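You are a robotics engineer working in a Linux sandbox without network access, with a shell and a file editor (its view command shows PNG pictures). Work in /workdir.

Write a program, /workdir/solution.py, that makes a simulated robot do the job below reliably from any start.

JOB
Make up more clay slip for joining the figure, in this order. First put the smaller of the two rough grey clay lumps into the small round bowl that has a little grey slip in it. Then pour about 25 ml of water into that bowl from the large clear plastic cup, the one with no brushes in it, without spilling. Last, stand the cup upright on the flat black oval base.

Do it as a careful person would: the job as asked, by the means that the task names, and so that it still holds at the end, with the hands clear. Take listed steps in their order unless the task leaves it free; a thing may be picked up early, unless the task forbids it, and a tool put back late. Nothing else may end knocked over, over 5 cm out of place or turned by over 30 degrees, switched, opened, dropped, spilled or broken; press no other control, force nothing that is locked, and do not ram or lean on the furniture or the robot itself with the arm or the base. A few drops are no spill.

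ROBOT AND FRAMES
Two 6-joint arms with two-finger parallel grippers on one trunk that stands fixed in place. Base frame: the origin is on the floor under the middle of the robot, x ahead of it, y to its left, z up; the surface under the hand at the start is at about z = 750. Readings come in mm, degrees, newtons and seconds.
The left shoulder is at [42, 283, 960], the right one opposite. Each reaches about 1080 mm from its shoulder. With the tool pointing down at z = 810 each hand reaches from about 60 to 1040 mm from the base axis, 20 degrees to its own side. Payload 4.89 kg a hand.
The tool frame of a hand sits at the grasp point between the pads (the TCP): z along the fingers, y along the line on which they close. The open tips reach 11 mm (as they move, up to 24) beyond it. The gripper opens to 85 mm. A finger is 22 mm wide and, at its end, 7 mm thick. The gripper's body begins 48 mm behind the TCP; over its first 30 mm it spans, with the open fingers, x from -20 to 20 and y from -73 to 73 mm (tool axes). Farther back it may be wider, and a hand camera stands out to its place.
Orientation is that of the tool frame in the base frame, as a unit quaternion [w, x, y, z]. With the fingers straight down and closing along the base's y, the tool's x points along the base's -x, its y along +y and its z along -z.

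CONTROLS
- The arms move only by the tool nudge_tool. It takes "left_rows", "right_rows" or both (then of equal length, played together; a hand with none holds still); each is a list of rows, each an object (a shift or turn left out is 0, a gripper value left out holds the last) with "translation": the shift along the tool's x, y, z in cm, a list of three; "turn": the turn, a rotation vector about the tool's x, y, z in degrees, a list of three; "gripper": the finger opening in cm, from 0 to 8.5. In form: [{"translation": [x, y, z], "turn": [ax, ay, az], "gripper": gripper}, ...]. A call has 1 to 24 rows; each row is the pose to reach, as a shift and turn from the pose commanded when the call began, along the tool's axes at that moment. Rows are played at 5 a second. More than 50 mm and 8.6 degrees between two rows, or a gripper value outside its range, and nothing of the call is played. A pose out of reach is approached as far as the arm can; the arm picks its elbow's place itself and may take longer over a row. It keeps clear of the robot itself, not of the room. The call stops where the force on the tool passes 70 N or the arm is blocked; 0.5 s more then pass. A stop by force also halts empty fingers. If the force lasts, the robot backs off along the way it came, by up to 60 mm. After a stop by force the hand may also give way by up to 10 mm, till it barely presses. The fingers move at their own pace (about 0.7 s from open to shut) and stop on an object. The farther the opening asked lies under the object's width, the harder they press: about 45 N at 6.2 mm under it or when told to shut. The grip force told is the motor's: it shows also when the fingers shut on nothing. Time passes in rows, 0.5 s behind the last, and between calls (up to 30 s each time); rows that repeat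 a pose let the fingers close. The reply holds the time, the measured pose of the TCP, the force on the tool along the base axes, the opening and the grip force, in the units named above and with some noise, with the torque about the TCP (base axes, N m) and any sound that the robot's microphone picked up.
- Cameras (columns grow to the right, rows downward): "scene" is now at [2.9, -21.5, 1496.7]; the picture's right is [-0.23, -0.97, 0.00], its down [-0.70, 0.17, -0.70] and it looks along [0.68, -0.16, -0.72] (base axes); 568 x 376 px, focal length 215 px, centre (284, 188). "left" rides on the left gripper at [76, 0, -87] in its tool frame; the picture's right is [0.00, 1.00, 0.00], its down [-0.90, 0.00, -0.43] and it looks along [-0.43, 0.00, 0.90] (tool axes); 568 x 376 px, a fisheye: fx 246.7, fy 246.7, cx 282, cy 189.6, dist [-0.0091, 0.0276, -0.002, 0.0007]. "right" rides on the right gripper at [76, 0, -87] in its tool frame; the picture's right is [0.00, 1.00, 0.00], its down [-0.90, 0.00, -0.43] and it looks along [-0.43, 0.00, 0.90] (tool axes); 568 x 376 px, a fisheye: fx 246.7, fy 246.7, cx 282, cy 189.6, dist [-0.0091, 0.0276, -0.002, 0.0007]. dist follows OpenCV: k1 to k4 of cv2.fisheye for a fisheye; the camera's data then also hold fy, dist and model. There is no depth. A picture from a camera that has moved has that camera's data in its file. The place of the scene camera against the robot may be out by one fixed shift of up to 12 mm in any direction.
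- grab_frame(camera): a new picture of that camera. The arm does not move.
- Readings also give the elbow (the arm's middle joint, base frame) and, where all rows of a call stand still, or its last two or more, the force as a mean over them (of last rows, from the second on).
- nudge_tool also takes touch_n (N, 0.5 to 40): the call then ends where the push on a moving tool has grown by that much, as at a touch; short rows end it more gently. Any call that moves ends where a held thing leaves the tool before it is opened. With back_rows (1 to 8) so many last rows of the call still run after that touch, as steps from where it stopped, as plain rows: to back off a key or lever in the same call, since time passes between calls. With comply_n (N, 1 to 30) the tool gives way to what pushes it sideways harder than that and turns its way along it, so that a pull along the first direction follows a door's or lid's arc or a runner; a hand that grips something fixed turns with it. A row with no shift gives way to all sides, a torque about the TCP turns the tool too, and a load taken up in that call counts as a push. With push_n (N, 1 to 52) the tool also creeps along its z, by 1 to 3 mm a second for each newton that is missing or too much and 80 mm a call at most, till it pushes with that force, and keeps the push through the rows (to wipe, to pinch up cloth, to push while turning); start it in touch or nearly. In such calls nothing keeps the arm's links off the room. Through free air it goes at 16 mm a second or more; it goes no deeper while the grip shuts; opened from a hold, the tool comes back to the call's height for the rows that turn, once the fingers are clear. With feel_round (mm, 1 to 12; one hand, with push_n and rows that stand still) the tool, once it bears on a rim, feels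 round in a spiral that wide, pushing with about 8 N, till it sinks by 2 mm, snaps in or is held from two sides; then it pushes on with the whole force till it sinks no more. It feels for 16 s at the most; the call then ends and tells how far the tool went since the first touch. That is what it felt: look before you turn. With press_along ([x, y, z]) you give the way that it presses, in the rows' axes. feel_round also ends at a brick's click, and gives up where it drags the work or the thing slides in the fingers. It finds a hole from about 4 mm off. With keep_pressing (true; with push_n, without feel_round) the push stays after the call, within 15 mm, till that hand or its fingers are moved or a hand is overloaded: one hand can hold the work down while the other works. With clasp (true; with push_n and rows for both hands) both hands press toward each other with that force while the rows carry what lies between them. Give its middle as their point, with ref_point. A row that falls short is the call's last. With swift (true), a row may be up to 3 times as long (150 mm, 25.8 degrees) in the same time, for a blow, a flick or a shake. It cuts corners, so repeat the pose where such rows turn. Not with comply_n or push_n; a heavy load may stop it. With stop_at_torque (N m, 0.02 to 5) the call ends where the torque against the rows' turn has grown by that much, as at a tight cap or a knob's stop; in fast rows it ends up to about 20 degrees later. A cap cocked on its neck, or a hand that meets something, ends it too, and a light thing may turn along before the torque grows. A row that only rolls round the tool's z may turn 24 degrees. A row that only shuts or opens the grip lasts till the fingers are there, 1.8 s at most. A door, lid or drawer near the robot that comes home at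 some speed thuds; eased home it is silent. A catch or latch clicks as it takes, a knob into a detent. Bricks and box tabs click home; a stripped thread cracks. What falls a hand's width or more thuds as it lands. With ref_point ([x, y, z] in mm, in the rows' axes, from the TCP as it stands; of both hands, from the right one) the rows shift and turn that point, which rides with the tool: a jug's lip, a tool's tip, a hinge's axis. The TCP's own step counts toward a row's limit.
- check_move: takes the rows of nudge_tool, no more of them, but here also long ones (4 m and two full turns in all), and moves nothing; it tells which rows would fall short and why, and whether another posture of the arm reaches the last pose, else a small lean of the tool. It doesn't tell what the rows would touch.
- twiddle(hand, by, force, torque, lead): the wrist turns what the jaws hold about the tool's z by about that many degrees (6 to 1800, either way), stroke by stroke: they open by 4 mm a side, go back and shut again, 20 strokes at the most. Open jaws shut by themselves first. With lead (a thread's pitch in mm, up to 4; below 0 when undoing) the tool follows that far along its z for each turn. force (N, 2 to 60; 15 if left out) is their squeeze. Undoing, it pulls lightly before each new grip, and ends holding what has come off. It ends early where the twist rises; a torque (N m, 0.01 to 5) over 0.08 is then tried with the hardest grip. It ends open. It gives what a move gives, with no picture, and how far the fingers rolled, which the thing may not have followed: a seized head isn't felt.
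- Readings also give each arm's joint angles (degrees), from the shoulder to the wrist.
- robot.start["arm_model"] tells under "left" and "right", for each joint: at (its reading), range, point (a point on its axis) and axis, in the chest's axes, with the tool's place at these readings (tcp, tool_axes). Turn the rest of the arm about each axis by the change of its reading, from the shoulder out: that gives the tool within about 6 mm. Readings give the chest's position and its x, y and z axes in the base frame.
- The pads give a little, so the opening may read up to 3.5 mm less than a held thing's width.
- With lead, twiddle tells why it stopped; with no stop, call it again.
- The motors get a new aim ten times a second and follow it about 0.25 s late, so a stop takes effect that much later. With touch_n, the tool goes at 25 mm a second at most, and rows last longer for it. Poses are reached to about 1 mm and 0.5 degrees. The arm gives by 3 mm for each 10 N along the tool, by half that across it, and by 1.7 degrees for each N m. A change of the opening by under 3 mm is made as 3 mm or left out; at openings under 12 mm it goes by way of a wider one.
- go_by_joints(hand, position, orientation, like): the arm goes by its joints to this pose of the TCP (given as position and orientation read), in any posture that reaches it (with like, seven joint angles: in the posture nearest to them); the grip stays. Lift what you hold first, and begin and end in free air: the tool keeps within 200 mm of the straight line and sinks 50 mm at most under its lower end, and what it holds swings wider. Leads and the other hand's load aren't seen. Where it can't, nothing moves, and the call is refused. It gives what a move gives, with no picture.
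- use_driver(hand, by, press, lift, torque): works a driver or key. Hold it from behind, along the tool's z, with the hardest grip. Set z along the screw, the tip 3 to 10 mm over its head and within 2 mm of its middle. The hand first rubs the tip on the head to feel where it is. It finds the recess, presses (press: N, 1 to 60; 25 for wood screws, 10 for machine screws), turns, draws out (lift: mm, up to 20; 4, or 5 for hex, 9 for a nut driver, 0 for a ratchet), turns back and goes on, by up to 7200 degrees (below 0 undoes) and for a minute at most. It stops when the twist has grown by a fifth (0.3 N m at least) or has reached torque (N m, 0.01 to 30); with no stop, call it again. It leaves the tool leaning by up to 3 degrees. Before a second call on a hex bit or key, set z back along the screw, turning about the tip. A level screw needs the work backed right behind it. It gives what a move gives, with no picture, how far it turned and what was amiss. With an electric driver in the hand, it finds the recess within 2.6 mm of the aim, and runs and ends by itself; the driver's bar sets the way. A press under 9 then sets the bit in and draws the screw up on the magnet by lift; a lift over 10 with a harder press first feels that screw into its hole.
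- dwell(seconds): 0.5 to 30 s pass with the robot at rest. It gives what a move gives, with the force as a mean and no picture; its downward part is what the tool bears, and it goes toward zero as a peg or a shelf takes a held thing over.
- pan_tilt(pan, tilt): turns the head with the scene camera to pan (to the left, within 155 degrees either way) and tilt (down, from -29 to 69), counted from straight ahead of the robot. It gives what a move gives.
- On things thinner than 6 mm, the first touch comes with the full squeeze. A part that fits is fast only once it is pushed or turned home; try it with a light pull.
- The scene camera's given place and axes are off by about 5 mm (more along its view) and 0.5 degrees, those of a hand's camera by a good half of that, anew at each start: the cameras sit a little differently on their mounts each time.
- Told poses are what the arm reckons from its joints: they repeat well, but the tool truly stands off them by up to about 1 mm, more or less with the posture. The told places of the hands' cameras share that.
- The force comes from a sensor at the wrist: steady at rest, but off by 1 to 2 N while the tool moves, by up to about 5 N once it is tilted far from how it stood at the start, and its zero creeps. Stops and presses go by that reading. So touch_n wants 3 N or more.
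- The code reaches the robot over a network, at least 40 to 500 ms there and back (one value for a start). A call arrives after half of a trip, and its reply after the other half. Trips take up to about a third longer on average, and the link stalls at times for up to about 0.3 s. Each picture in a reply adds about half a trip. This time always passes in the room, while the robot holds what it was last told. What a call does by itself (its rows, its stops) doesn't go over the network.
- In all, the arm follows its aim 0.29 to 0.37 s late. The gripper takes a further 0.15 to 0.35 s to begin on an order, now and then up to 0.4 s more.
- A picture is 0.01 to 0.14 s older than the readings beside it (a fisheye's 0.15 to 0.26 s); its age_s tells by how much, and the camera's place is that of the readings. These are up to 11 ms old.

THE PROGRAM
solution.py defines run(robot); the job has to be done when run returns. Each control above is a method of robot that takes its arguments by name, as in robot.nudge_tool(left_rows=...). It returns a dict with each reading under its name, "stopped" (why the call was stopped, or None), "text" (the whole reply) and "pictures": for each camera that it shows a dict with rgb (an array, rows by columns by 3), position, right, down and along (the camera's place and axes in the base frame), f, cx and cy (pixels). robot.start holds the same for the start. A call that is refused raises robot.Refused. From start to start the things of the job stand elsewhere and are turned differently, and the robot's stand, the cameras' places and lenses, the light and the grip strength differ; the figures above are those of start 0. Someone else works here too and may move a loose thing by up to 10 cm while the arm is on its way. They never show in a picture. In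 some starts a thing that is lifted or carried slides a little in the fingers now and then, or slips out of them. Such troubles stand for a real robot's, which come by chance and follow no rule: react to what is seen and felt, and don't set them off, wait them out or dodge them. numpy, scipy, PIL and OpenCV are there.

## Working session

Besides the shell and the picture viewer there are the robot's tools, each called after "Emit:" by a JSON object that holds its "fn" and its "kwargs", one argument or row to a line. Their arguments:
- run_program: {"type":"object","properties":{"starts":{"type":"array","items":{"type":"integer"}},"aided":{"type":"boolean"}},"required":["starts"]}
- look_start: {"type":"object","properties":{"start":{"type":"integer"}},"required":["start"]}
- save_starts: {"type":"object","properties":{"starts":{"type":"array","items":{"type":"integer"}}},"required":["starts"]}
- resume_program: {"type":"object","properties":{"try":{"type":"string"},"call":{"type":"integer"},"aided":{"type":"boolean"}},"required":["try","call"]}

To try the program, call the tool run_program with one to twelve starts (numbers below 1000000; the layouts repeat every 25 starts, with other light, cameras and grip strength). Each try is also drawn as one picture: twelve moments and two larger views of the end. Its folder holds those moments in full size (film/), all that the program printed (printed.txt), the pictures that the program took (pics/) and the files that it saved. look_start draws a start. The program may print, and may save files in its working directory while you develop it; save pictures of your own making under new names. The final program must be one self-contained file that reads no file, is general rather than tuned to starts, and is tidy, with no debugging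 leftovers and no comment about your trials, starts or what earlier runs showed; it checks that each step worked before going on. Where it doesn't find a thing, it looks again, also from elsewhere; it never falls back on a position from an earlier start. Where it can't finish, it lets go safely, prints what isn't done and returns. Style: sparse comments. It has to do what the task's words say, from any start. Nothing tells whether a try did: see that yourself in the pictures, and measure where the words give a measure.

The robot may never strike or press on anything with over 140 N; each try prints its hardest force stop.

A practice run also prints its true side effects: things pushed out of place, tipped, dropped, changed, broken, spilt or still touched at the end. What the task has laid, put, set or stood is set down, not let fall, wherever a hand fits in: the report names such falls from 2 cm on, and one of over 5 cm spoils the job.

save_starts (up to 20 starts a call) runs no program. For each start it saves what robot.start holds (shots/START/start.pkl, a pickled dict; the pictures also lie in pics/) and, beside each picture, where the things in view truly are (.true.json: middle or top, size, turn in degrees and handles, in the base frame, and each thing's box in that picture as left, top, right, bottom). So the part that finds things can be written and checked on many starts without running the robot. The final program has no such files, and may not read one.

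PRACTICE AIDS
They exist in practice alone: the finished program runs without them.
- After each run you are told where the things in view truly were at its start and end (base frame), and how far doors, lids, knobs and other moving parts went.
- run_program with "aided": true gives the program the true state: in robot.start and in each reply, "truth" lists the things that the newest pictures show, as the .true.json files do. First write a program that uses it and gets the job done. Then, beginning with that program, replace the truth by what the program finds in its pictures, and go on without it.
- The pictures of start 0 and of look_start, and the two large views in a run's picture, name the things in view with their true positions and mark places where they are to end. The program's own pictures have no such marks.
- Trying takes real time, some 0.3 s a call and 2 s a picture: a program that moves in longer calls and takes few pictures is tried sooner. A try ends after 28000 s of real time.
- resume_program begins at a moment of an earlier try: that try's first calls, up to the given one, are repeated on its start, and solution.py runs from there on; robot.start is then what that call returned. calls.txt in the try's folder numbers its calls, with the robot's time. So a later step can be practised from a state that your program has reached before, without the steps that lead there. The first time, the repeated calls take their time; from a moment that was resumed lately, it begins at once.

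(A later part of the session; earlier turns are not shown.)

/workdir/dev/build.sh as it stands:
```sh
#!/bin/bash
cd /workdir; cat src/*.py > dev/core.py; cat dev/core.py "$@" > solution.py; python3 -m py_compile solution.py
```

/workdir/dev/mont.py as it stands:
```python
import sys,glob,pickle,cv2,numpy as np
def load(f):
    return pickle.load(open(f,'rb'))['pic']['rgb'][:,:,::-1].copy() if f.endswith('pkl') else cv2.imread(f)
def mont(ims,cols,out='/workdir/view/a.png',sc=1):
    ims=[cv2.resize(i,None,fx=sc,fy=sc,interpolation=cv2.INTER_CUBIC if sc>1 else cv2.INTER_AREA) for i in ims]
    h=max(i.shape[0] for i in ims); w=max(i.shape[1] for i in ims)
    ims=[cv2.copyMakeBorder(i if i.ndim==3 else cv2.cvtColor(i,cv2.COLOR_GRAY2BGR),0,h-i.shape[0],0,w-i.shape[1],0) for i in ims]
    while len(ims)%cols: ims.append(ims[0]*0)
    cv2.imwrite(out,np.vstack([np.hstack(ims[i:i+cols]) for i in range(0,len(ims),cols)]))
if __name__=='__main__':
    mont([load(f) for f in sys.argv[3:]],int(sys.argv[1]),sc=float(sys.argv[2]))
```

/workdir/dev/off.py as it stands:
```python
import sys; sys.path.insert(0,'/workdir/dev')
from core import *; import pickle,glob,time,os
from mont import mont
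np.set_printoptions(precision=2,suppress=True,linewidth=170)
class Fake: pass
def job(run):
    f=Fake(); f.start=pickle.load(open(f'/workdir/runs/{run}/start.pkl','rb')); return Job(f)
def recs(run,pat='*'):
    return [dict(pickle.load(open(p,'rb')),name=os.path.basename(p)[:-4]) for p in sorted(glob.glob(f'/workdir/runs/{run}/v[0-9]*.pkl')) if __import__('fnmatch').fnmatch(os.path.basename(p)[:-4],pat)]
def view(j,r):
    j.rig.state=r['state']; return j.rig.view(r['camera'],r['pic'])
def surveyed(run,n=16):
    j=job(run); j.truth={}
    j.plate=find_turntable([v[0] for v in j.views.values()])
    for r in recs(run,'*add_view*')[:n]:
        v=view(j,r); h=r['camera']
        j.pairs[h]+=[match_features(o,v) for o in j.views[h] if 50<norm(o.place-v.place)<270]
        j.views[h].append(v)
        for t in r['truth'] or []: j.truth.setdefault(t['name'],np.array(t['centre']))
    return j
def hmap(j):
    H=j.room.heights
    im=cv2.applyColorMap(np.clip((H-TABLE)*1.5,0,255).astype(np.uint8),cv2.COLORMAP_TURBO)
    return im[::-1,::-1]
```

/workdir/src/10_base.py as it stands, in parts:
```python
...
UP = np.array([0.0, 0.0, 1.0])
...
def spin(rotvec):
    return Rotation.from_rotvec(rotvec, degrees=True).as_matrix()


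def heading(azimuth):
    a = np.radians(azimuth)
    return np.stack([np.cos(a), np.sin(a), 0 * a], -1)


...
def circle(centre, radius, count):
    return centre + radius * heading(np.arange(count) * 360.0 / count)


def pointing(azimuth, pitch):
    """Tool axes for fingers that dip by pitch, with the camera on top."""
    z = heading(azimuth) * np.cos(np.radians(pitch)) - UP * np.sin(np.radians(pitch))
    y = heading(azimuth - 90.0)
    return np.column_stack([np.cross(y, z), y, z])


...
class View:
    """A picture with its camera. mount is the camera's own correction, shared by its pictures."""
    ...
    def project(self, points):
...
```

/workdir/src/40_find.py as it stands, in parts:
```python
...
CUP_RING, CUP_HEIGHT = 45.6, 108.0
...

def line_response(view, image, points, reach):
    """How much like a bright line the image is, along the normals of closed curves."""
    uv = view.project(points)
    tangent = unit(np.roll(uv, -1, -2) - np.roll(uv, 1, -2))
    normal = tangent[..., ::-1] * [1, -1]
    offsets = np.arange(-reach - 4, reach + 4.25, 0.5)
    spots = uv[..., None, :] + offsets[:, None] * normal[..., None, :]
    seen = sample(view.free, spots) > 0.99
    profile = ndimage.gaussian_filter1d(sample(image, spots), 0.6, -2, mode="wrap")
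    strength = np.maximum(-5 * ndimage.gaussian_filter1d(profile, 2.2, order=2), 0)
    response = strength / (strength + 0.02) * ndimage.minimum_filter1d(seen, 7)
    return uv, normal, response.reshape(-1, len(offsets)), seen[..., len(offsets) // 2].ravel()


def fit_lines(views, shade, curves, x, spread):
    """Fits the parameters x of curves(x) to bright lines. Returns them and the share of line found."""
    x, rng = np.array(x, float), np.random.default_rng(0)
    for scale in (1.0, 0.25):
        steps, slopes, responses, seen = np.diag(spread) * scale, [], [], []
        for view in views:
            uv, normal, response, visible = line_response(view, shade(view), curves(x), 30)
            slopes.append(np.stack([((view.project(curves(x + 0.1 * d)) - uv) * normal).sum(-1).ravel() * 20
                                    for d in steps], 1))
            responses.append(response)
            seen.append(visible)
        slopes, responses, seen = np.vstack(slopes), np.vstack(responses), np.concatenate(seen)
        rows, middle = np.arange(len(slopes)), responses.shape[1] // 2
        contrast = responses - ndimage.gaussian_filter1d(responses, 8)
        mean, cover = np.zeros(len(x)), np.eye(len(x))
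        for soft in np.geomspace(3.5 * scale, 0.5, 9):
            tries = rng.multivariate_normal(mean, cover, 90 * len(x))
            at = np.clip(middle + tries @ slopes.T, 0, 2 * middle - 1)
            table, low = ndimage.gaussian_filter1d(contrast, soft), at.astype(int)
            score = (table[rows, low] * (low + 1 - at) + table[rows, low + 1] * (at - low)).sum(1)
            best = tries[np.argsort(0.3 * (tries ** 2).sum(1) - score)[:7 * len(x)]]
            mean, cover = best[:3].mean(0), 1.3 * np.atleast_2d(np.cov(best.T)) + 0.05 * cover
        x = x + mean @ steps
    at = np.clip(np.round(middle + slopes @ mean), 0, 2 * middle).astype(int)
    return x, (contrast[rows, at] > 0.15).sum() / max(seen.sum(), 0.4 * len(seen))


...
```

Emit:
{"fn": "run_program", "kwargs": {
  "starts": [2,11,14,20]
}}

```text
start 2: the program ran to its end; ended at 132 s after 74 calls; force stops 0; side effects: none; picture: runs/010_start2/film.png
truly, at the start (base frame, mm): small clay lump middle [632.0, 72.0, 820.0]; slip bowl middle [593.0, 277.0, 770.0], turned -90.0 degrees; clear water cup middle [780.0, -148.0, 804.0], turned -142.0 degrees; black oval base middle [344.0, -139.0, 754.0], turned 43.0 degrees; spray button middle [635.0, -141.0, 876.0], slid to -0.0 (shut 0.0, open 6.0); big clay lump middle [702.0, 157.0, 821.0]; clay-crusted tub middle [600.0, 426.0, 812.0], turned -50.0 degrees; blue paint tube middle [648.0, 322.0, 761.0], turned -36.0 degrees; turntable plate middle [686.0, 115.0, 804.0], turned to -0.0 degrees (shut 0.0, open 360.0); pink-tipped stick middle [666.0, 263.0, 754.0], turned -31.0 degrees; grey wooden stick middle [675.0, 272.0, 754.0], turned -26.0 degrees; small spray bottle middle [635.0, -141.0, 807.0], turned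 -90.0 degrees; cream plastic smoother middle [572.0, 340.0, 751.0], turned -6.0 degrees; blue ball tool middle [646.0, 379.0, 756.0], turned 176.0 degrees; lid middle [657.0, 414.0, 764.0], turned -16.0 degrees; lid middle [745.0, 354.0, 764.0], turned -150.0 degrees
truly, at the end (base frame, mm): small clay lump middle [591.0, 276.0, 764.0]; slip bowl middle [593.0, 277.0, 770.0], turned -90.0 degrees; clear water cup middle [780.0, -148.0, 804.0], turned -142.0 degrees; black oval base middle [344.0, -139.0, 754.0], turned 43.0 degrees; blue paint tube middle [648.0, 322.0, 761.0], turned -36.0 degrees; grey wooden stick middle [675.0, 272.0, 754.0], turned -26.0 degrees; pink-tipped stick middle [666.0, 263.0, 754.0], turned -31.0 degrees; big clay lump middle [702.0, 157.0, 821.0]; clay-crusted tub middle [600.0, 426.0, 812.0], turned -50.0 degrees; toothpick middle [572.0, 320.0, 751.0], turned -29.0 degrees; blue ball tool middle [646.0, 379.0, 756.0], turned 176.0 degrees; lid middle [855.0, -122.0, 822.0], turned -162.0 degrees; cream plastic smoother middle [572.0, 340.0, 751.0], turned -6.0 degrees; lid middle [745.0, 354.0, 764.0], turned -150.0 degrees; pink paint pot middle [755.0, 337.0, 764.0], turned -150.0 degrees; lid middle [657.0, 414.0, 764.0], turned -16.0 degrees
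truly, parts that move: spray button slides from 0 (shut) to 6 (open) mm: -0 at the start, -0 to -0 on the way, -0 at the end; turntable plate turns from 0 (shut) to 360 (open) degrees: -0 at the start, -0.2 to -0 on the way, -0.2 at the end
[686. 124. 804.] [(array([ 0.02,  1.  , -0.  ]), np.float64(-572.0739176890385))] [591.72 277.72 789.76] [ 778.73 -145.69  858.24] [ 342.88 -136.5   759.  ] 48.9
lump Lump(area=2181.25, middle=array([632.27,  74.75,   0.  ]), top=np.float64(832.7034942741496), narrow=np.float64(-149.16408416648545)) [(np.float64(2.1), 'left', np.float64(-47.16408416648545)), (np.float64(0.6), 'right', np.float64(-47.16408416648545))]
match 0.7476992 3 -2
lump Lump(area=2418.75, middle=array([632.11,  74.36,   0.  ]), top=np.float64(832.9256135640844), narrow=np.float64(-165.3513914962317)) [(np.float64(0.4), 'left', np.float64(-50.35139149623172)), (np.float64(-1.2), 'right', np.float64(129.6486085037683))]
match 0.92959416 1 -1
grip 56.0 56.4 0.0
grip 52.5 52.5 0.1
grip 49.0 49.1 0.0
grip 45.5 45.2 0.5
STOP 96.9 stopped in row 4 (left hand): the held thing left the tool; the commanded pose is now the measured one
grip 42.0 42.1 0.1
grip 38.5 37.2 3.6
carried None 37.2 2.7
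bowl [591.72 277.72 789.76] [592.43 277.83 790.  ]
release [592.8 278.4 797.5] 37.2 2.9 44.03333333333334
in bowl [592.27 278.16 790.  ] 0.09021315
done 122.5
[ 778.37 -145.61  859.96] [(array([ 0.,  1., -0.]), np.float64(-580.8611920908025))]

start 11: the program ran to its end; ended at 119 s after 62 calls; force stops 0; side effects: none; picture: runs/010_start11/film.png
truly, at the start (base frame, mm): small clay lump middle [498.0, -891.0, 820.0]; slip bowl middle [615.0, -719.0, 770.0], turned -135.0 degrees; clear water cup middle [447.0, -1151.0, 804.0], turned 173.0 degrees; black oval base middle [65.0, -886.0, 754.0], turned 148.0 degrees; cream plastic smoother middle [645.0, -659.0, 751.0], turned -51.0 degrees; clay-crusted tub middle [725.0, -618.0, 812.0], turned -95.0 degrees; blue paint tube middle [686.0, -725.0, 761.0], turned -81.0 degrees; big clay lump middle [608.0, -880.0, 821.0]; blue ball tool middle [725.0, -684.0, 756.0], turned 131.0 degrees; turntable plate middle [567.0, -898.0, 804.0], turned to -0.0 degrees (shut 0.0, open 360.0); yellow paint pot middle [777.0, -655.0, 764.0], turned -61.0 degrees; white turntable middle [567.0, -898.0, 772.0], turned -135.0 degrees
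truly, at the end (base frame, mm): small clay lump middle [614.0, -717.0, 764.0]; slip bowl middle [615.0, -719.0, 770.0], turned -135.0 degrees; clear water cup middle [447.0, -1151.0, 804.0], turned 173.0 degrees; black oval base middle [65.0, -886.0, 754.0], turned 148.0 degrees; spray button middle [349.0, -1043.0, 876.0], slid to -0.0 (shut 0.0, open 6.0); lid middle [519.0, -1186.0, 822.0], turned 153.0 degrees; small varnish bottle middle [519.0, -1186.0, 788.0], turned 153.0 degrees; small spray bottle middle [349.0, -1043.0, 807.0], turned -135.0 degrees; white pen middle [494.0, -1206.0, 754.0], turned -96.0 degrees; clay bear charm middle [274.0, -1270.0, 808.0], turned -122.0 degrees; sky blue marker middle [451.0, -1377.0, 826.0], turned -135.0 degrees; clay cat charm middle [238.0, -1233.0, 809.0], turned -130.0 degrees; crimson marker middle [457.0, -1388.0, 826.0], turned -135.0 degrees; clay rabbit charm middle [227.0, -1186.0, 809.0], turned -163.0 degrees; fine pale blue brush middle [572.0, -1189.0, 757.0], turned -119.0 degrees; clear marker tub middle [438.0, -1389.0, 816.0], turned -177.0 degrees
truly, parts that move: turntable plate turns from 0 (shut) to 360 (open) degrees: -0 at the start, -0.2 to -0 on the way, -0.2 at the end; spray button slides from 0 (shut) to 6 (open) mm: -0 at the start, -0 to -0 on the way, -0 at the end
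[ 566. -892.  804.] [(array([ 0.7 ,  0.72, -0.  ]), np.float64(-939.746079573863))] [ 614.32 -717.36  789.31] [  447.62 -1149.54   858.49] [  66.22 -885.2   759.  ] 51.1
lump Lump(area=2362.5, middle=array([ 499.1 , -891.57,    0.  ]), top=np.float64(832.4904510690843), narrow=np.float64(167.02264398796163)) [(np.float64(-68.7), 'left', np.float64(-102.97735601203844)), (np.float64(2.0), 'right', np.float64(-102.97735601203844))]
match 0.90570945 0 -1
grip 56.0 56.4 0.1
grip 52.5 52.4 0.0
grip 49.0 49.3 0.0
grip 45.5 45.3 0.6
grip 42.0 40.3 3.2
carried None 40.3 2.3
bowl [ 614.32 -717.36  789.31] [ 615.14 -716.97  790.  ]
release [ 615.4 -717.1  797.4] 40.3 2.9 47.13333333333333
in bowl [ 614.99 -716.79  790.  ] 0.08922857
done 108.8
[  447.38 -1149.94   858.84] [(array([0.71, 0.71, 0.  ]), np.float64(-933.6912915010641))]

start 14: the program ran to its end; ended at 132 s after 66 calls; force stops 0; side effects: none; picture: runs/010_start14/film.png
truly, at the start (base frame, mm): small clay lump middle [682.0, 22.0, 820.0]; slip bowl middle [643.0, 226.0, 770.0], turned -90.0 degrees; clear water cup middle [584.0, -214.0, 804.0], turned 17.0 degrees; black oval base middle [455.0, -37.0, 754.0], turned -137.0 degrees; spray button middle [685.0, -191.0, 876.0], slid to -0.0 (shut 0.0, open 6.0); small spray bottle middle [685.0, -191.0, 807.0], turned -90.0 degrees; clay rabbit charm middle [699.0, -378.0, 809.0], turned -118.0 degrees; small split ring middle [663.0, -408.0, 799.0], turned -90.0 degrees; clay cat charm middle [740.0, -404.0, 809.0], turned -85.0 degrees; clay-crusted tub middle [650.0, 376.0, 812.0], turned -50.0 degrees; paint-stained tissue middle [688.0, -278.0, 751.0], its own corners [[588.0, -287.0, 750.0], [623.0, -355.0, 751.0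], [788.0, -270.0, 751.0], [754.0, -202.0, 751.0]], 100% lying open; grey tissue middle [702.0, -293.0, 750.0], its own corners [[593.0, -323.0, 750.0], [647.0, -392.0, 750.0], [811.0, -263.0, 750.0], [756.0, -194.0, 750.0]], 100% lying open; white pen middle [520.0, -183.0, 754.0], turned 108.0 degrees; clay bear charm middle [792.0, -405.0, 808.0], turned -77.0 degrees; pink smoothing stick middle [669.0, -105.0, 752.0], turned -149.0 degrees; cream plastic smoother middle [622.0, 290.0, 751.0], turned -6.0 degrees
truly, at the end (base frame, mm): small clay lump middle [643.0, 226.0, 766.0]; slip bowl middle [643.0, 226.0, 770.0], turned -90.0 degrees; clear water cup middle [584.0, -214.0, 804.0], turned 17.0 degrees; black oval base middle [455.0, -37.0, 754.0], turned -137.0 degrees; spray button middle [685.0, -191.0, 876.0], slid to -0.0 (shut 0.0, open 6.0); blue paint tube middle [698.0, 272.0, 761.0], turned -36.0 degrees; pink-tipped stick middle [716.0, 213.0, 754.0], turned -31.0 degrees; grey wooden stick middle [725.0, 222.0, 754.0], turned -26.0 degrees; big clay lump middle [752.0, 107.0, 821.0]; clay-crusted tub middle [650.0, 376.0, 812.0], turned -50.0 degrees; blue ball tool middle [696.0, 329.0, 756.0], turned 176.0 degrees; cream plastic smoother middle [622.0, 290.0, 751.0], turned -6.0 degrees; pink paint pot middle [805.0, 287.0, 764.0], turned -150.0 degrees; lid middle [795.0, 304.0, 764.0], turned -150.0 degrees; lid middle [708.0, 364.0, 764.0], turned -16.0 degrees; turntable plate middle [736.0, 65.0, 804.0], turned to -0.2 degrees (shut 0.0, open 360.0)
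truly, parts that move: spray button slides from 0 (shut) to 6 (open) mm: -0 at the start, -0 to -0 on the way, -0 at the end; turntable plate turns from 0 (shut) to 360 (open) degrees: -0 at the start, -0.2 to -0 on the way, -0.2 at the end
[734.  68. 804.] [(array([ 0.01,  1.  , -0.  ]), np.float64(-629.2971641202774))] [641.77 227.1  790.07] [ 582.44 -211.38  858.05] [453.7  -34.68 759.  ] 53.9
lump Lump(area=2231.25, middle=array([682.06,  23.83,   0.  ]), top=np.float64(832.8767061636044), narrow=np.float64(-145.65960916514265)) [(np.float64(3.5), 'left', np.float64(-55.659609165142655)), (np.float64(2.1), 'right', np.float64(124.34039083485735))]
match 0.8447991 2 -1
grip 56.0 56.4 0.0
grip 52.5 52.4 0.1
grip 49.0 49.1 0.0
grip 45.5 45.6 0.4
grip 42.0 40.8 3.0
STOP 89.7 stopped in row 5 (left hand): the held thing left the tool; the commanded pose is now the measured one
grip 38.5 38.7 0.0
grip 35.0 36.0 2.5
STOP 93.5 stopped in row 5 (left hand): the held thing left the tool; the commanded pose is now the measured one
grip 31.5 31.2 0.2
grip 28.0 29.6 4.8
carried None 29.6 4.6
bowl [641.77 227.1  790.07] [642.04 227.54 790.  ]
release [641.2 227.5 797. ] 29.6 5.2 40.266666666666666
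in bowl [641.63 227.04 790.  ] 0.073651046
done 121.0
[ 582.45 -211.57  857.65] [(array([ 0.,  1., -0.]), np.float64(-631.3992320972518))]

start 20: the program ran to its end; ended at 120 s after 63 calls; force stops 0; side effects: none; picture: runs/010_start20/film.png
truly, at the start (base frame, mm): small clay lump middle [682.0, 22.0, 820.0]; slip bowl middle [643.0, 226.0, 770.0], turned -90.0 degrees; clear water cup middle [830.0, -198.0, 804.0], turned -142.0 degrees; black oval base middle [353.0, -256.0, 754.0], turned 91.0 degrees; spray button middle [685.0, -191.0, 876.0], slid to -0.0 (shut 0.0, open 6.0); clay-crusted tub middle [650.0, 376.0, 812.0], turned -50.0 degrees; cream plastic smoother middle [622.0, 290.0, 751.0], turned -6.0 degrees; blue paint tube middle [698.0, 272.0, 761.0], turned -36.0 degrees; lid middle [708.0, 364.0, 764.0], turned -16.0 degrees; small spray bottle middle [685.0, -191.0, 807.0], turned -90.0 degrees; blue ball tool middle [696.0, 329.0, 756.0], turned 176.0 degrees; clay rabbit charm middle [699.0, -378.0, 809.0], turned -118.0 degrees; yellow paint pot middle [712.0, 386.0, 764.0], turned -16.0 degrees; small split ring middle [663.0, -408.0, 799.0], turned -90.0 degrees; lid middle [826.0, 427.0, 835.0], turned -50.0 degrees; pink-tipped stick middle [716.0, 213.0, 754.0], turned -31.0 degrees
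truly, at the end (base frame, mm): small clay lump middle [642.0, 227.0, 764.0]; slip bowl middle [643.0, 226.0, 770.0], turned -90.0 degrees; clear water cup middle [830.0, -198.0, 804.0], turned -142.0 degrees; black oval base middle [353.0, -256.0, 754.0], turned 91.0 degrees; blue paint tube middle [698.0, 272.0, 761.0], turned -36.0 degrees; big clay lump middle [752.0, 107.0, 821.0]; pink-tipped stick middle [716.0, 213.0, 754.0], turned -31.0 degrees; grey wooden stick middle [725.0, 222.0, 754.0], turned -26.0 degrees; clay-crusted tub middle [650.0, 376.0, 812.0], turned -50.0 degrees; toothpick middle [622.0, 269.0, 751.0], turned -29.0 degrees; blue ball tool middle [696.0, 329.0, 756.0], turned 176.0 degrees; cream plastic smoother middle [622.0, 290.0, 751.0], turned -6.0 degrees; pink paint pot middle [805.0, 287.0, 764.0], turned -150.0 degrees; lid middle [795.0, 304.0, 764.0], turned -150.0 degrees; lid middle [905.0, -172.0, 822.0], turned -162.0 degrees; lid middle [708.0, 364.0, 764.0], turned -16.0 degrees
truly, parts that move: spray button slides from 0 (shut) to 6 (open) mm: -0 at the start, -0 to -0 on the way, -0 at the end; turntable plate turns from 0 (shut) to 360 (open) degrees: -0 at the start, -0.1 to 0.1 on the way, -0.1 at the end
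[742.  68. 804.] [(array([-0.02,  1.  , -0.  ]), np.float64(-645.9786034656911))] [642.51 227.19 789.83] [ 829.56 -194.87  858.72] [ 352.65 -253.24  759.  ] 50.9
lump Lump(area=2206.25, middle=array([682.79,  23.33,   0.  ]), top=np.float64(832.6644192037122), narrow=np.float64(-146.1597605806596)) [(np.float64(2.5), 'left', np.float64(-56.1597605806596)), (np.float64(1.1), 'right', np.float64(123.84023941934039))]
match 0.7605161 2 -2
grip 56.0 56.4 0.1
grip 52.5 52.3 0.1
grip 49.0 49.2 0.0
grip 45.5 45.6 0.2
grip 42.0 42.0 2.2
grip 38.5 39.1 3.9
carried None 38.9 2.7
bowl [642.51 227.19 789.83] [642.36 227.75 790.  ]
release [642.4 227.8 797.3] 38.9 3.3 46.4
in bowl [642.6  227.04 790.  ] 0.083782725
done 110.0
[ 829.62 -194.67  858.09] [(array([0.01, 1.  , 0.  ]), np.float64(-629.4477446978245))]
```

```bash
cd /workdir && ls runs/010_start14 | grep -v add_view | tr '\n' ' '; python3 - <<'E'
import sys; sys.path.insert(0,'dev')
from mont import *
ims=[]
for s in (2,11,14,20):
    for pat in ('take_lump','carry_lump','lump_in_bowl-'):
        f=sorted(glob.glob(f'runs/010_start{s}/v*_?_{pat}*.pkl'))[-1]
        r=pickle.load(open(f,'rb')); print(s,pat,[ (t['centre'],t.get('corners'),t.get('top_z')) for t in r['truth'] or [] if t['name']=='small clay lump'],r['state'][r['camera']+'_position'])
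        ims.append(load(f)[60:330,130:440])
mont(ims,3,sc=1.3)
E
```

```text
calls.txt film film.png pics printed.txt solution.py start.pkl v001_l_snap-survey.pkl v002_r_snap-survey.pkl v003_l_snap-survey.pkl v004_l_snap-survey.pkl v005_l_snap-survey.pkl v006_l_snap-survey.pkl v007_l_snap-survey.pkl v008_l_snap-survey.pkl v009_l_snap-survey.pkl v010_r_snap-survey.pkl v011_r_snap-survey.pkl v012_r_snap-survey.pkl v013_r_snap-survey.pkl v014_r_snap-survey.pkl v015_r_snap-survey.pkl v016_r_snap-survey.pkl v017_l_take_lump-put_lump_in_bowl.pkl v018_l_carry_lump-put_lump_in_bowl.pkl v019_l_lump_in_bowl-put_lump_in_bowl.pkl v020_r_snap-look_round.pkl v021_r_snap-look_round.pkl v022_r_snap-look_round.pkl v023_r_snap-look_round.pkl 2 take_lump [] [632.2, 75.5, 906.3]
2 carry_lump [] [592.1, 277.1, 863.4]
2 lump_in_bowl- [] [648.2, 287.3, 922.9]
11 take_lump [] [499.5, -890.1, 906.2]
11 carry_lump [] [614.1, -717.1, 864.0]
11 lump_in_bowl- [] [645.8, -765.0, 923.4]
14 take_lump [] [680.5, 23.0, 905.1]
14 carry_lump [] [641.2, 227.3, 863.4]
14 lump_in_bowl- [] [697.5, 232.5, 923.0]
20 take_lump [] [682.6, 23.3, 905.2]
20 carry_lump [] [641.9, 227.3, 863.6]
20 lump_in_bowl- [] [698.4, 232.1, 922.5]
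```

View /workdir/view/a.png

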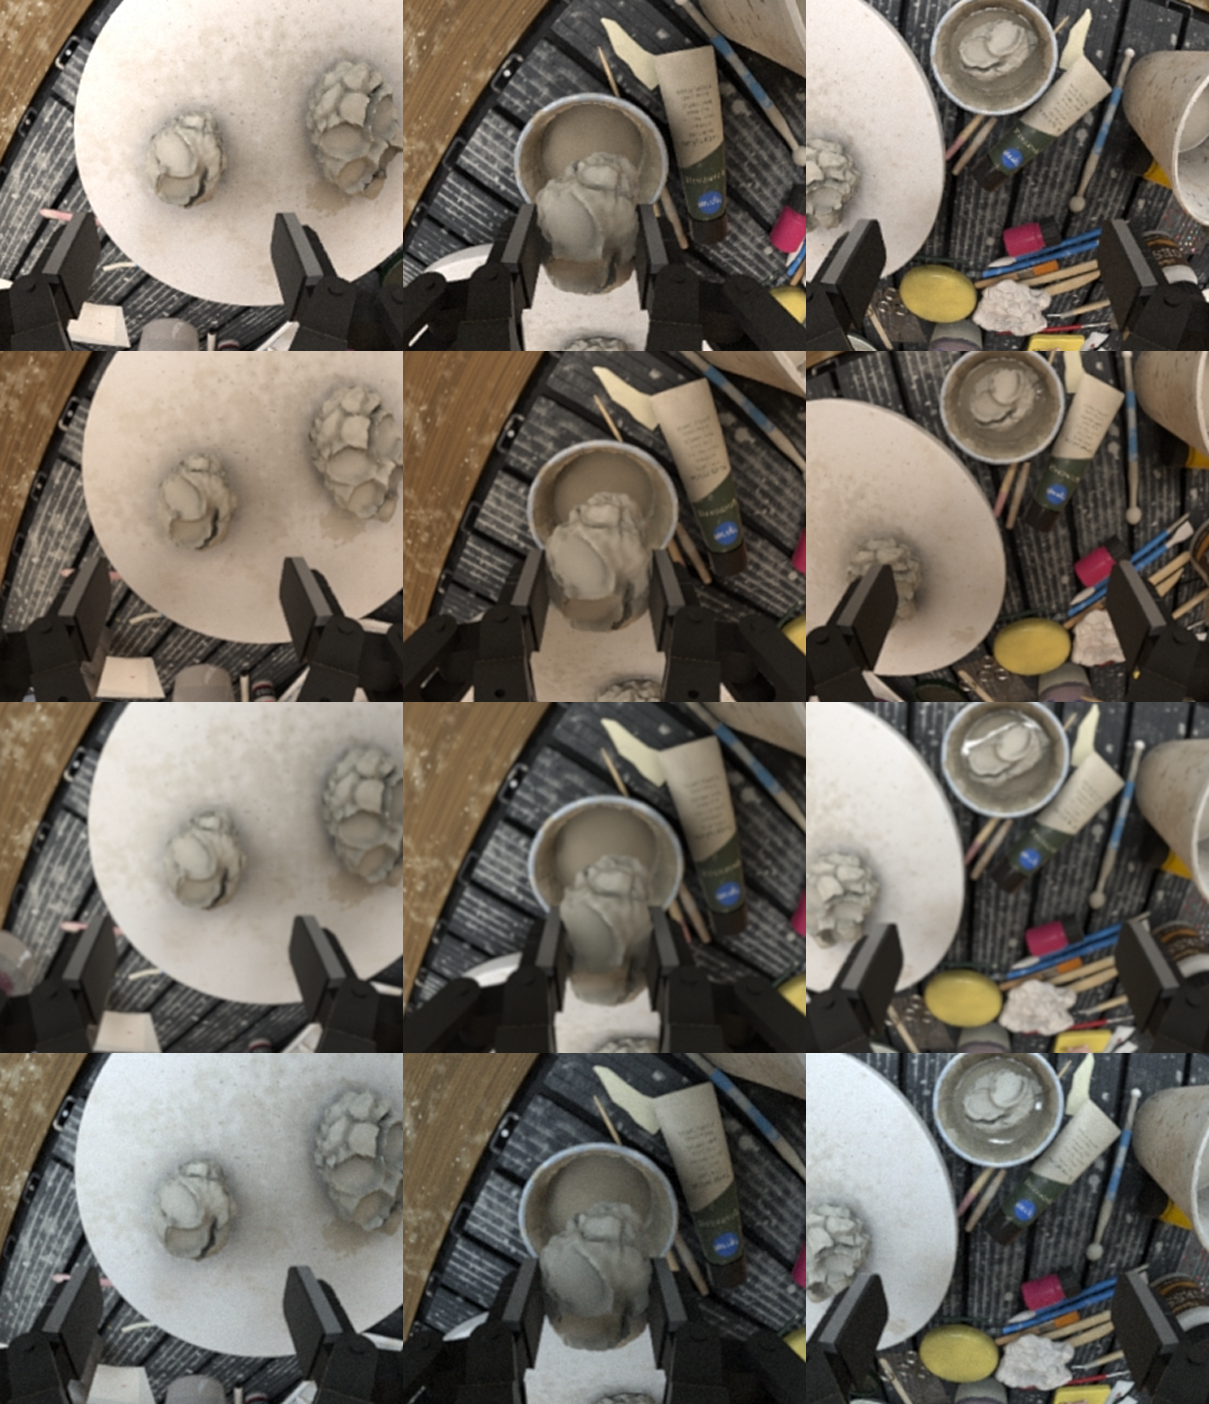

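```bash
cd /workdir; cat dev/e4.py dev/e3.py | head -80; python3 dev/mont.py 3 0.9 runs/005_start2/{a3,a4,a5,w0,w1,u0,p60_1,p76_1,w2}.pkl
```

```text
def run(robot):
    np.set_printoptions(precision=2,suppress=True)
    b=Bot(robot); d=robot.start
    A={h:Arm(d['arm_model'][h],h,np.array(d['chest position'])) for h in ('left','right')}
    tr=lambda r,n:[(t['centre'],t.get('corners'),t.get('top_z',t.get('yaw'))) for t in r['truth'] if n in t['name']]
    R=tool_R(10,50,False)
    b.move('right',[560,-150,1100]); b.move('right',[450,-150,1100],tool_R(190,45,True)); b.snap('right','t0')
    b.move('right',[450,0,1100],tool_R(190,45,True)); b.snap('right','t1')
    b.move('right',[450,-150,1100],tool_R(0,90,False))
    lump=np.array([632,72,820.]); bowl=np.array([593,277,750.])
    R=tool_R(-80,90,False)
    b.move('left',lump+[0,0,150],R); b.snap('left','a0')
    b.move('left',lump+[0,0,60],R,grip=70); b.snap('left','a1')
    g=lump+[0,0,14]
    r=b.move('left',g,R,step=10,touch_n=5); b.snap('left','a2')
    for w in [52,49,46,43,40]:
        r=b.move('left',g,R,grip=w,hold=5); print(w,r['left_gripper_width'],r['left_grasp_force'],tr(r,'small clay'))
        if r['left_grasp_force']>15: break
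    b.snap('left','a3')
    r=b.move('left',g+[0,0,30],R,step=10); b.snap('left','a4'); print(r['left_gripper_width'],r['left_grasp_force'],tr(r,'small clay'))
    R=tool_R(-60,90,False)
    r=b.move('left',[*bowl[:2],g[2]+30],R,step=15); b.snap('left','a5'); print(r['left_gripper_width'],r['left_grasp_force'],tr(r,'small clay'))
    r=b.move('left',[*bowl[:2],825],R,step=15); b.snap('left','a6')
    b.move('right',[470,90,960],tool_R(60,70,False)); b.snap('right','r0')
    r=b.move('left',[*bowl[:2],778],R,step=3,touch_n=3.5); b.snap('left','a7'); b.snap('right','r1'); print(r['left_position'],r['left_contact_force'],tr(r,'small clay'),tr(r,'bowl'))
    p=np.array(r['left_position']); w=r['left_gripper_width']
    r=b.move('left',p+[0,0,1],R,grip=w+6,hold=5); b.snap('left','a8'); print(r['left_gripper_width'],r['left_grasp_force'],r['left_contact_force'],tr(r,'small clay'),tr(r,'bowl'))
    r=b.move('left',p+[0,0,60],R,step=8); b.snap('left','a9'); print(tr(r,'small clay'),tr(r,'bowl'))
    r=b.move('left',p+[0,0,140]+R[:,0]*-60,R,grip=85); b.snap('left','a10')
def run(robot):
    np.set_printoptions(precision=2,suppress=True)
    b=Bot(robot); d=robot.start
    A={h:Arm(d['arm_model'][h],h,np.array(d['chest position'])) for h in ('left','right')}
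    cup=np.array([780,-148,750.]); bowl=np.array([593,277,750.])
    tr=lambda r:[(t['centre'],t['tilt']) for t in r['truth'] if 'water cup' in t['name']]
    R=tool_R(38,18); g=cup+[0,0,55]-R[:,2]*2
    p=g-R[:,2]*60+[0,0,200]
    r=b.joints('right',p,R,like(A['right'].ik(p,R,True)))
    p,Rl=cam_pose(np.array([330,560,1000.]),bowl+[0,20,70])
    r=b.joints('left',p+[0,0,100],Rl,like(A['left'].ik(p,Rl,True))); print(r['left_joint angles'],r['stopped'])
    b.move('right',g-R[:,2]*60,step=25)
    r=b.move('right',g,step=10,touch_n=4); b.snap('right','a3')
    for w in [78,74.5,71]:
        r=b.move('right',g,grip=w,hold=5)
        print(w,r['right_gripper_width'],r['right_grasp_force'],tr(r))
    b.snap('right','a4')
    r=b.move('right',g+[0,0,150],step=10); b.snap('right','a5'); print(r['right_gripper_width'],r['right_grasp_force'],tr(r))
    b.move('right',[680,60,930],step=15,hold=8); b.snap('right','w0')
    b.move('right',[420,100,900],step=15,hold=8); b.snap('right','w1')
    az,psi=45,-75
    R=tool_R(az,18); a=np.radians(az+psi); dr=np.array([np.cos(a),np.sin(a),0])
    def pose(phi):
        Q=Rot.from_rotvec(np.cross([0,0,1],dr)*np.radians(phi)).as_matrix()
        lip=bowl-dr*(8+40*max(0,1-phi/55))*np.array([1,1,0])+[0,0,55+140*np.cos(np.radians(phi+8))-12]
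        return lip-Q@(dr*45+[0,0,54]+R[:,2]*2),Q@R
    b.move('right',pose(0)[0]+[0,0,30],R,step=15)
    b.move('right',*pose(0),step=15,hold=8); b.snap('right','u0')
    p,Rl=cam_pose(np.array([760,400,1000.]),bowl+[0,0,50])
    b.snap('left','l0')
    def tilt(a,c,st):
        n=int(np.ceil(abs(c-a)/st)); return b.play('right',[pose(f) for f in np.linspace(a,c,n+1)[1:]]+[pose(c)])
    tilt(0,58,2.5); phi=58
    for f in range(60,78,2):
        r=tilt(phi,f,.5); phi=f; o=[]
        for k in range(2):
            b.snap('right',f'p{f}_{k}'); b.snap('left',f'q{f}_{k}')
            r=robot.dwell(seconds=3); o.append(r['right_mean force'][2])
        print(f,o,r['right_gripper_width'],r['right_grasp_force'],tr(r),r['stopped'])
    tilt(phi,0,2.5); robot.dwell(seconds=2); b.snap('right','u1'); b.snap('left','l1')
    b.move('right',[420,100,900],tool_R(38,18),step=15,hold=8); b.snap('right','w2')
    print(tr(b.last))
```

View /workdir/view/a.png

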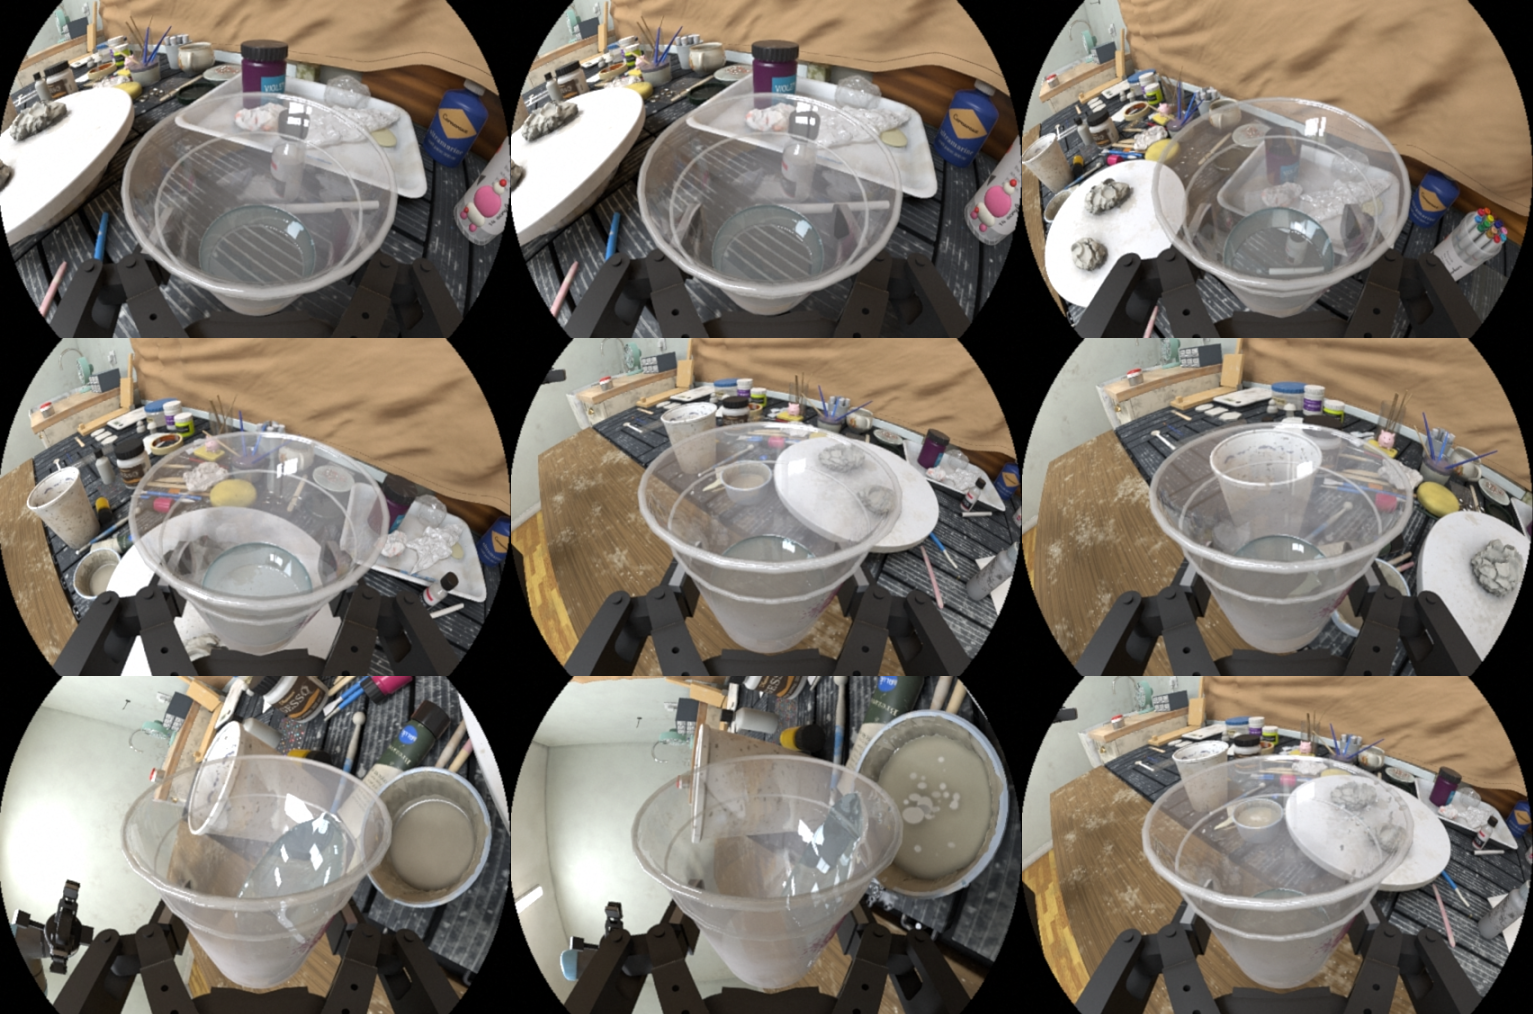

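```bash
cd /workdir && cat > src/45_cup.py <<'E'
# ---------------------------------------------------------------- the cup and its water

def cup_radius(h):
    return 30.0 + 0.137 * h


def cavity_radius(h):
    return cup_radius(h) - 0.8


def cavity():
    """Points (mm, from the middle of the foot) that fill the cup, and the millilitres of each."""
    h, share, angle = np.meshgrid(np.linspace(2, CUP_HEIGHT - 0.5, 80), np.sqrt(np.arange(0.5, 24) / 24),
                                  np.arange(48) * 7.5, indexing="ij")
    angle = angle + 2.9 * np.arange(24)[:, None]
    points = heading(angle) * (share * cavity_radius(h))[..., None] + UP * h[..., None]
    volumes = np.pi * cavity_radius(h) ** 2 * (h[1, 0, 0] - h[0, 0, 0]) / 24 / 48 / 1000
    return points.reshape(-1, 3), volumes.ravel()


CAVITY, CELL_VOLUMES = cavity()


def volume_below(up, level):
    """Millilitres under a surface, given its normal in the cup's axes and its height over the foot."""
    return CELL_VOLUMES @ np.clip((level - CAVITY @ up) / 1.34 + 0.5, 0, 1)


def capacity(tilt):
    a = np.radians(tilt)
    return volume_below(np.array([-np.sin(a), 0, np.cos(a)]),
                        CUP_HEIGHT * np.cos(a) - cavity_radius(CUP_HEIGHT) * np.sin(a))


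def tilt_holding(volume):
    tilts = np.arange(96, 10, -1.0)
    return np.interp(volume, [capacity(t) for t in tilts], tilts)


def fit_cup(view, foot, axes, spread):
    """The cup's pose from its two rings in a close picture, and the share of them found."""
    pivot = foot + 75 * axes[:, 2]

    def pose(x):
        turned = spin(axes @ [x[3], x[4], 0]) @ axes
        return pivot + x[:3] - 75 * turned[:, 2], turned

    def rings(x):
        foot, axes = pose(x)
        oval = [1 + x[5] / 45, 1 - x[5] / 45, 1]
        return foot + np.array([circle(UP * CUP_HEIGHT, CUP_RING, 120) * oval,
                                circle(UP * 86.6, 42.0, 120) * oval]) @ axes.T

    x, share = fit_lines([view], lambda v: v.light, rings, np.zeros(6), [spread] * 3 + [spread, spread, 0.4], 2.0)
    print('   oval',x[5].round(2))
    return *pose(x), share


def water_line(foot, axes, levels):
    """For each level over the foot, the points where the water meets the wall."""
    up, ring = axes[2], circle(0, 1.0, 120)
    slope = cavity_radius(1) - cavity_radius(0)
    h = (levels[:, None] - cavity_radius(0) * ring @ up) / (up[2] + slope * ring @ up)
    return foot + (ring * cavity_radius(h)[..., None] + UP * h[..., None]) @ axes.T, h


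E
python3 - <<'E'
s=open('src/40_find.py').read()
s=s.replace("def line_response(view, image, points, reach):","def line_response(view, image, points, reach, width):")
s=s.replace("    strength = np.maximum(-5 * ndimage.gaussian_filter1d(profile, 2.2, order=2), 0)","    strength = np.maximum(-(2.2 * width) ** 2 * ndimage.gaussian_filter1d(profile, 2.2 * width, order=2), 0)")
s=s.replace("def fit_lines(views, shade, curves, x, spread):","def fit_lines(views, shade, curves, x, spread, width=1.0):").replace("curves(x), 30)","curves(x), 30 * width, width)")
s=s.replace("ndimage.gaussian_filter1d(responses, 8)","ndimage.gaussian_filter1d(responses, 8 * width)").replace("np.geomspace(3.5 * scale, 0.5, 9)","np.geomspace(3.5 * scale * width, 0.5, 9)")
open('src/40_find.py','w').write(s)
E
cat > dev/t7.py <<'E'
from off import *
def old(run,n,hand='right'):
    r=pickle.load(open(f'/workdir/runs/{run}/{n}.pkl','rb'))
    v=View(r['pic'],np.zeros(6),(np.zeros((0,3)),np.zeros(0)))
    st=r['state']; w,x,y,z=st[hand+'_orientation']; return v,np.array(st[hand+'_position']),Rotation.from_quat([x,y,z,w]).as_matrix(),r
def draw(v,curves,col=(0,255,0),im=None,sc=2):
    if im is None: im=cv2.resize(v.rgb[...,::-1].astype(np.uint8),None,fx=sc,fy=sc,interpolation=cv2.INTER_CUBIC)
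    for uv in v.project(curves).reshape(-1,2): cv2.circle(im,tuple(((uv+0.5)*sc*16-8).astype(int)),12,col,-1,cv2.LINE_AA,4)
    return im
if __name__=='__main__':
  ims=[]
  R0=pointing(0,18); f_t=R0.T@(-UP*55)+[0,0,2]; a_t=R0.T
  for n in ['a3','a4','a5','w0','w1','u0','p60_1','p66_1','p70_1','p76_1','u1','w2']:
    v,p,R,r=old('005_start2',n)
    t=time.time()
    foot,ax,sh=fit_cup(v,p+R@f_t,R@a_t,4.0)
    tr=[(t_['centre'],t_['tilt']) for t_ in r['truth'] if 'water cup' in t_['name']]
    print(n,(R0@R.T@(foot-p)).round(1),(R0@R.T@ax[:,2]*57.3).round(1),round(sh,2),(foot+54.5*ax[:,2]).round(1),np.degrees(np.arccos(ax[2,2])).round(1),tr,round(time.time()-t,2))
    ims.append(draw(v,foot+np.array([circle(UP*CUP_HEIGHT,CUP_RING,60),circle(UP*86.6,42,60),circle(UP*0,30,60)])@ax.T)[120:752,230:910])
  mont(ims,4,sc=0.58)
E
cd dev && ./build.sh && python3 t7.py
```

```text
Traceback (most recent call last):
  File "/workdir/dev/t7.py", line 16, in <module>
    foot,ax,sh=fit_cup(v,p+R@f_t,R@a_t,4.0)
               ~~~~~~~^^^^^^^^^^^^^^^^^^^^^
  File "/workdir/dev/core.py", line 861, in fit_cup
    x, share = fit_lines([view], lambda v: v.light, rings, np.zeros(6), [spread] * 3 + [spread, spread, 0.4], 2.0)
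               ~~~~~~~~~^^^^^^^^^^^^^^^^^^^^^^^^^^^^^^^^^^^^^^^^^^^^^^^^^^^^^^^^^^^^^^^^^^^^^^^^^^^^^^^^^^^^^^^^^^
  File "/workdir/dev/core.py", line 712, in fit_lines
    uv, normal, response, visible = line_response(view, shade(view), curves(x), 30 * width, width)
                                    ~~~~~~~~~~~~~^^^^^^^^^^^^^^^^^^^^^^^^^^^^^^^^^^^^^^^^^^^^^^^^^
  File "/workdir/dev/core.py", line 699, in line_response
    seen = sample(view.free, spots) > 0.99
           ~~~~~~^^^^^^^^^^^^^^^^^^
  File "/workdir/dev/core.py", line 81, in sample
    out = cv2.remap(image, flat[..., 0], flat[..., 1], cv2.INTER_LINEAR)
cv2.error: OpenCV(4.12.0) /io/opencv/modules/imgproc/src/imgwarp.cpp:1713: error: (-215:Assertion failed) dst.cols < SHRT_MAX && dst.rows < SHRT_MAX && src.cols < SHRT_MAX && src.rows < SHRT_MAX in function 'remap'
```

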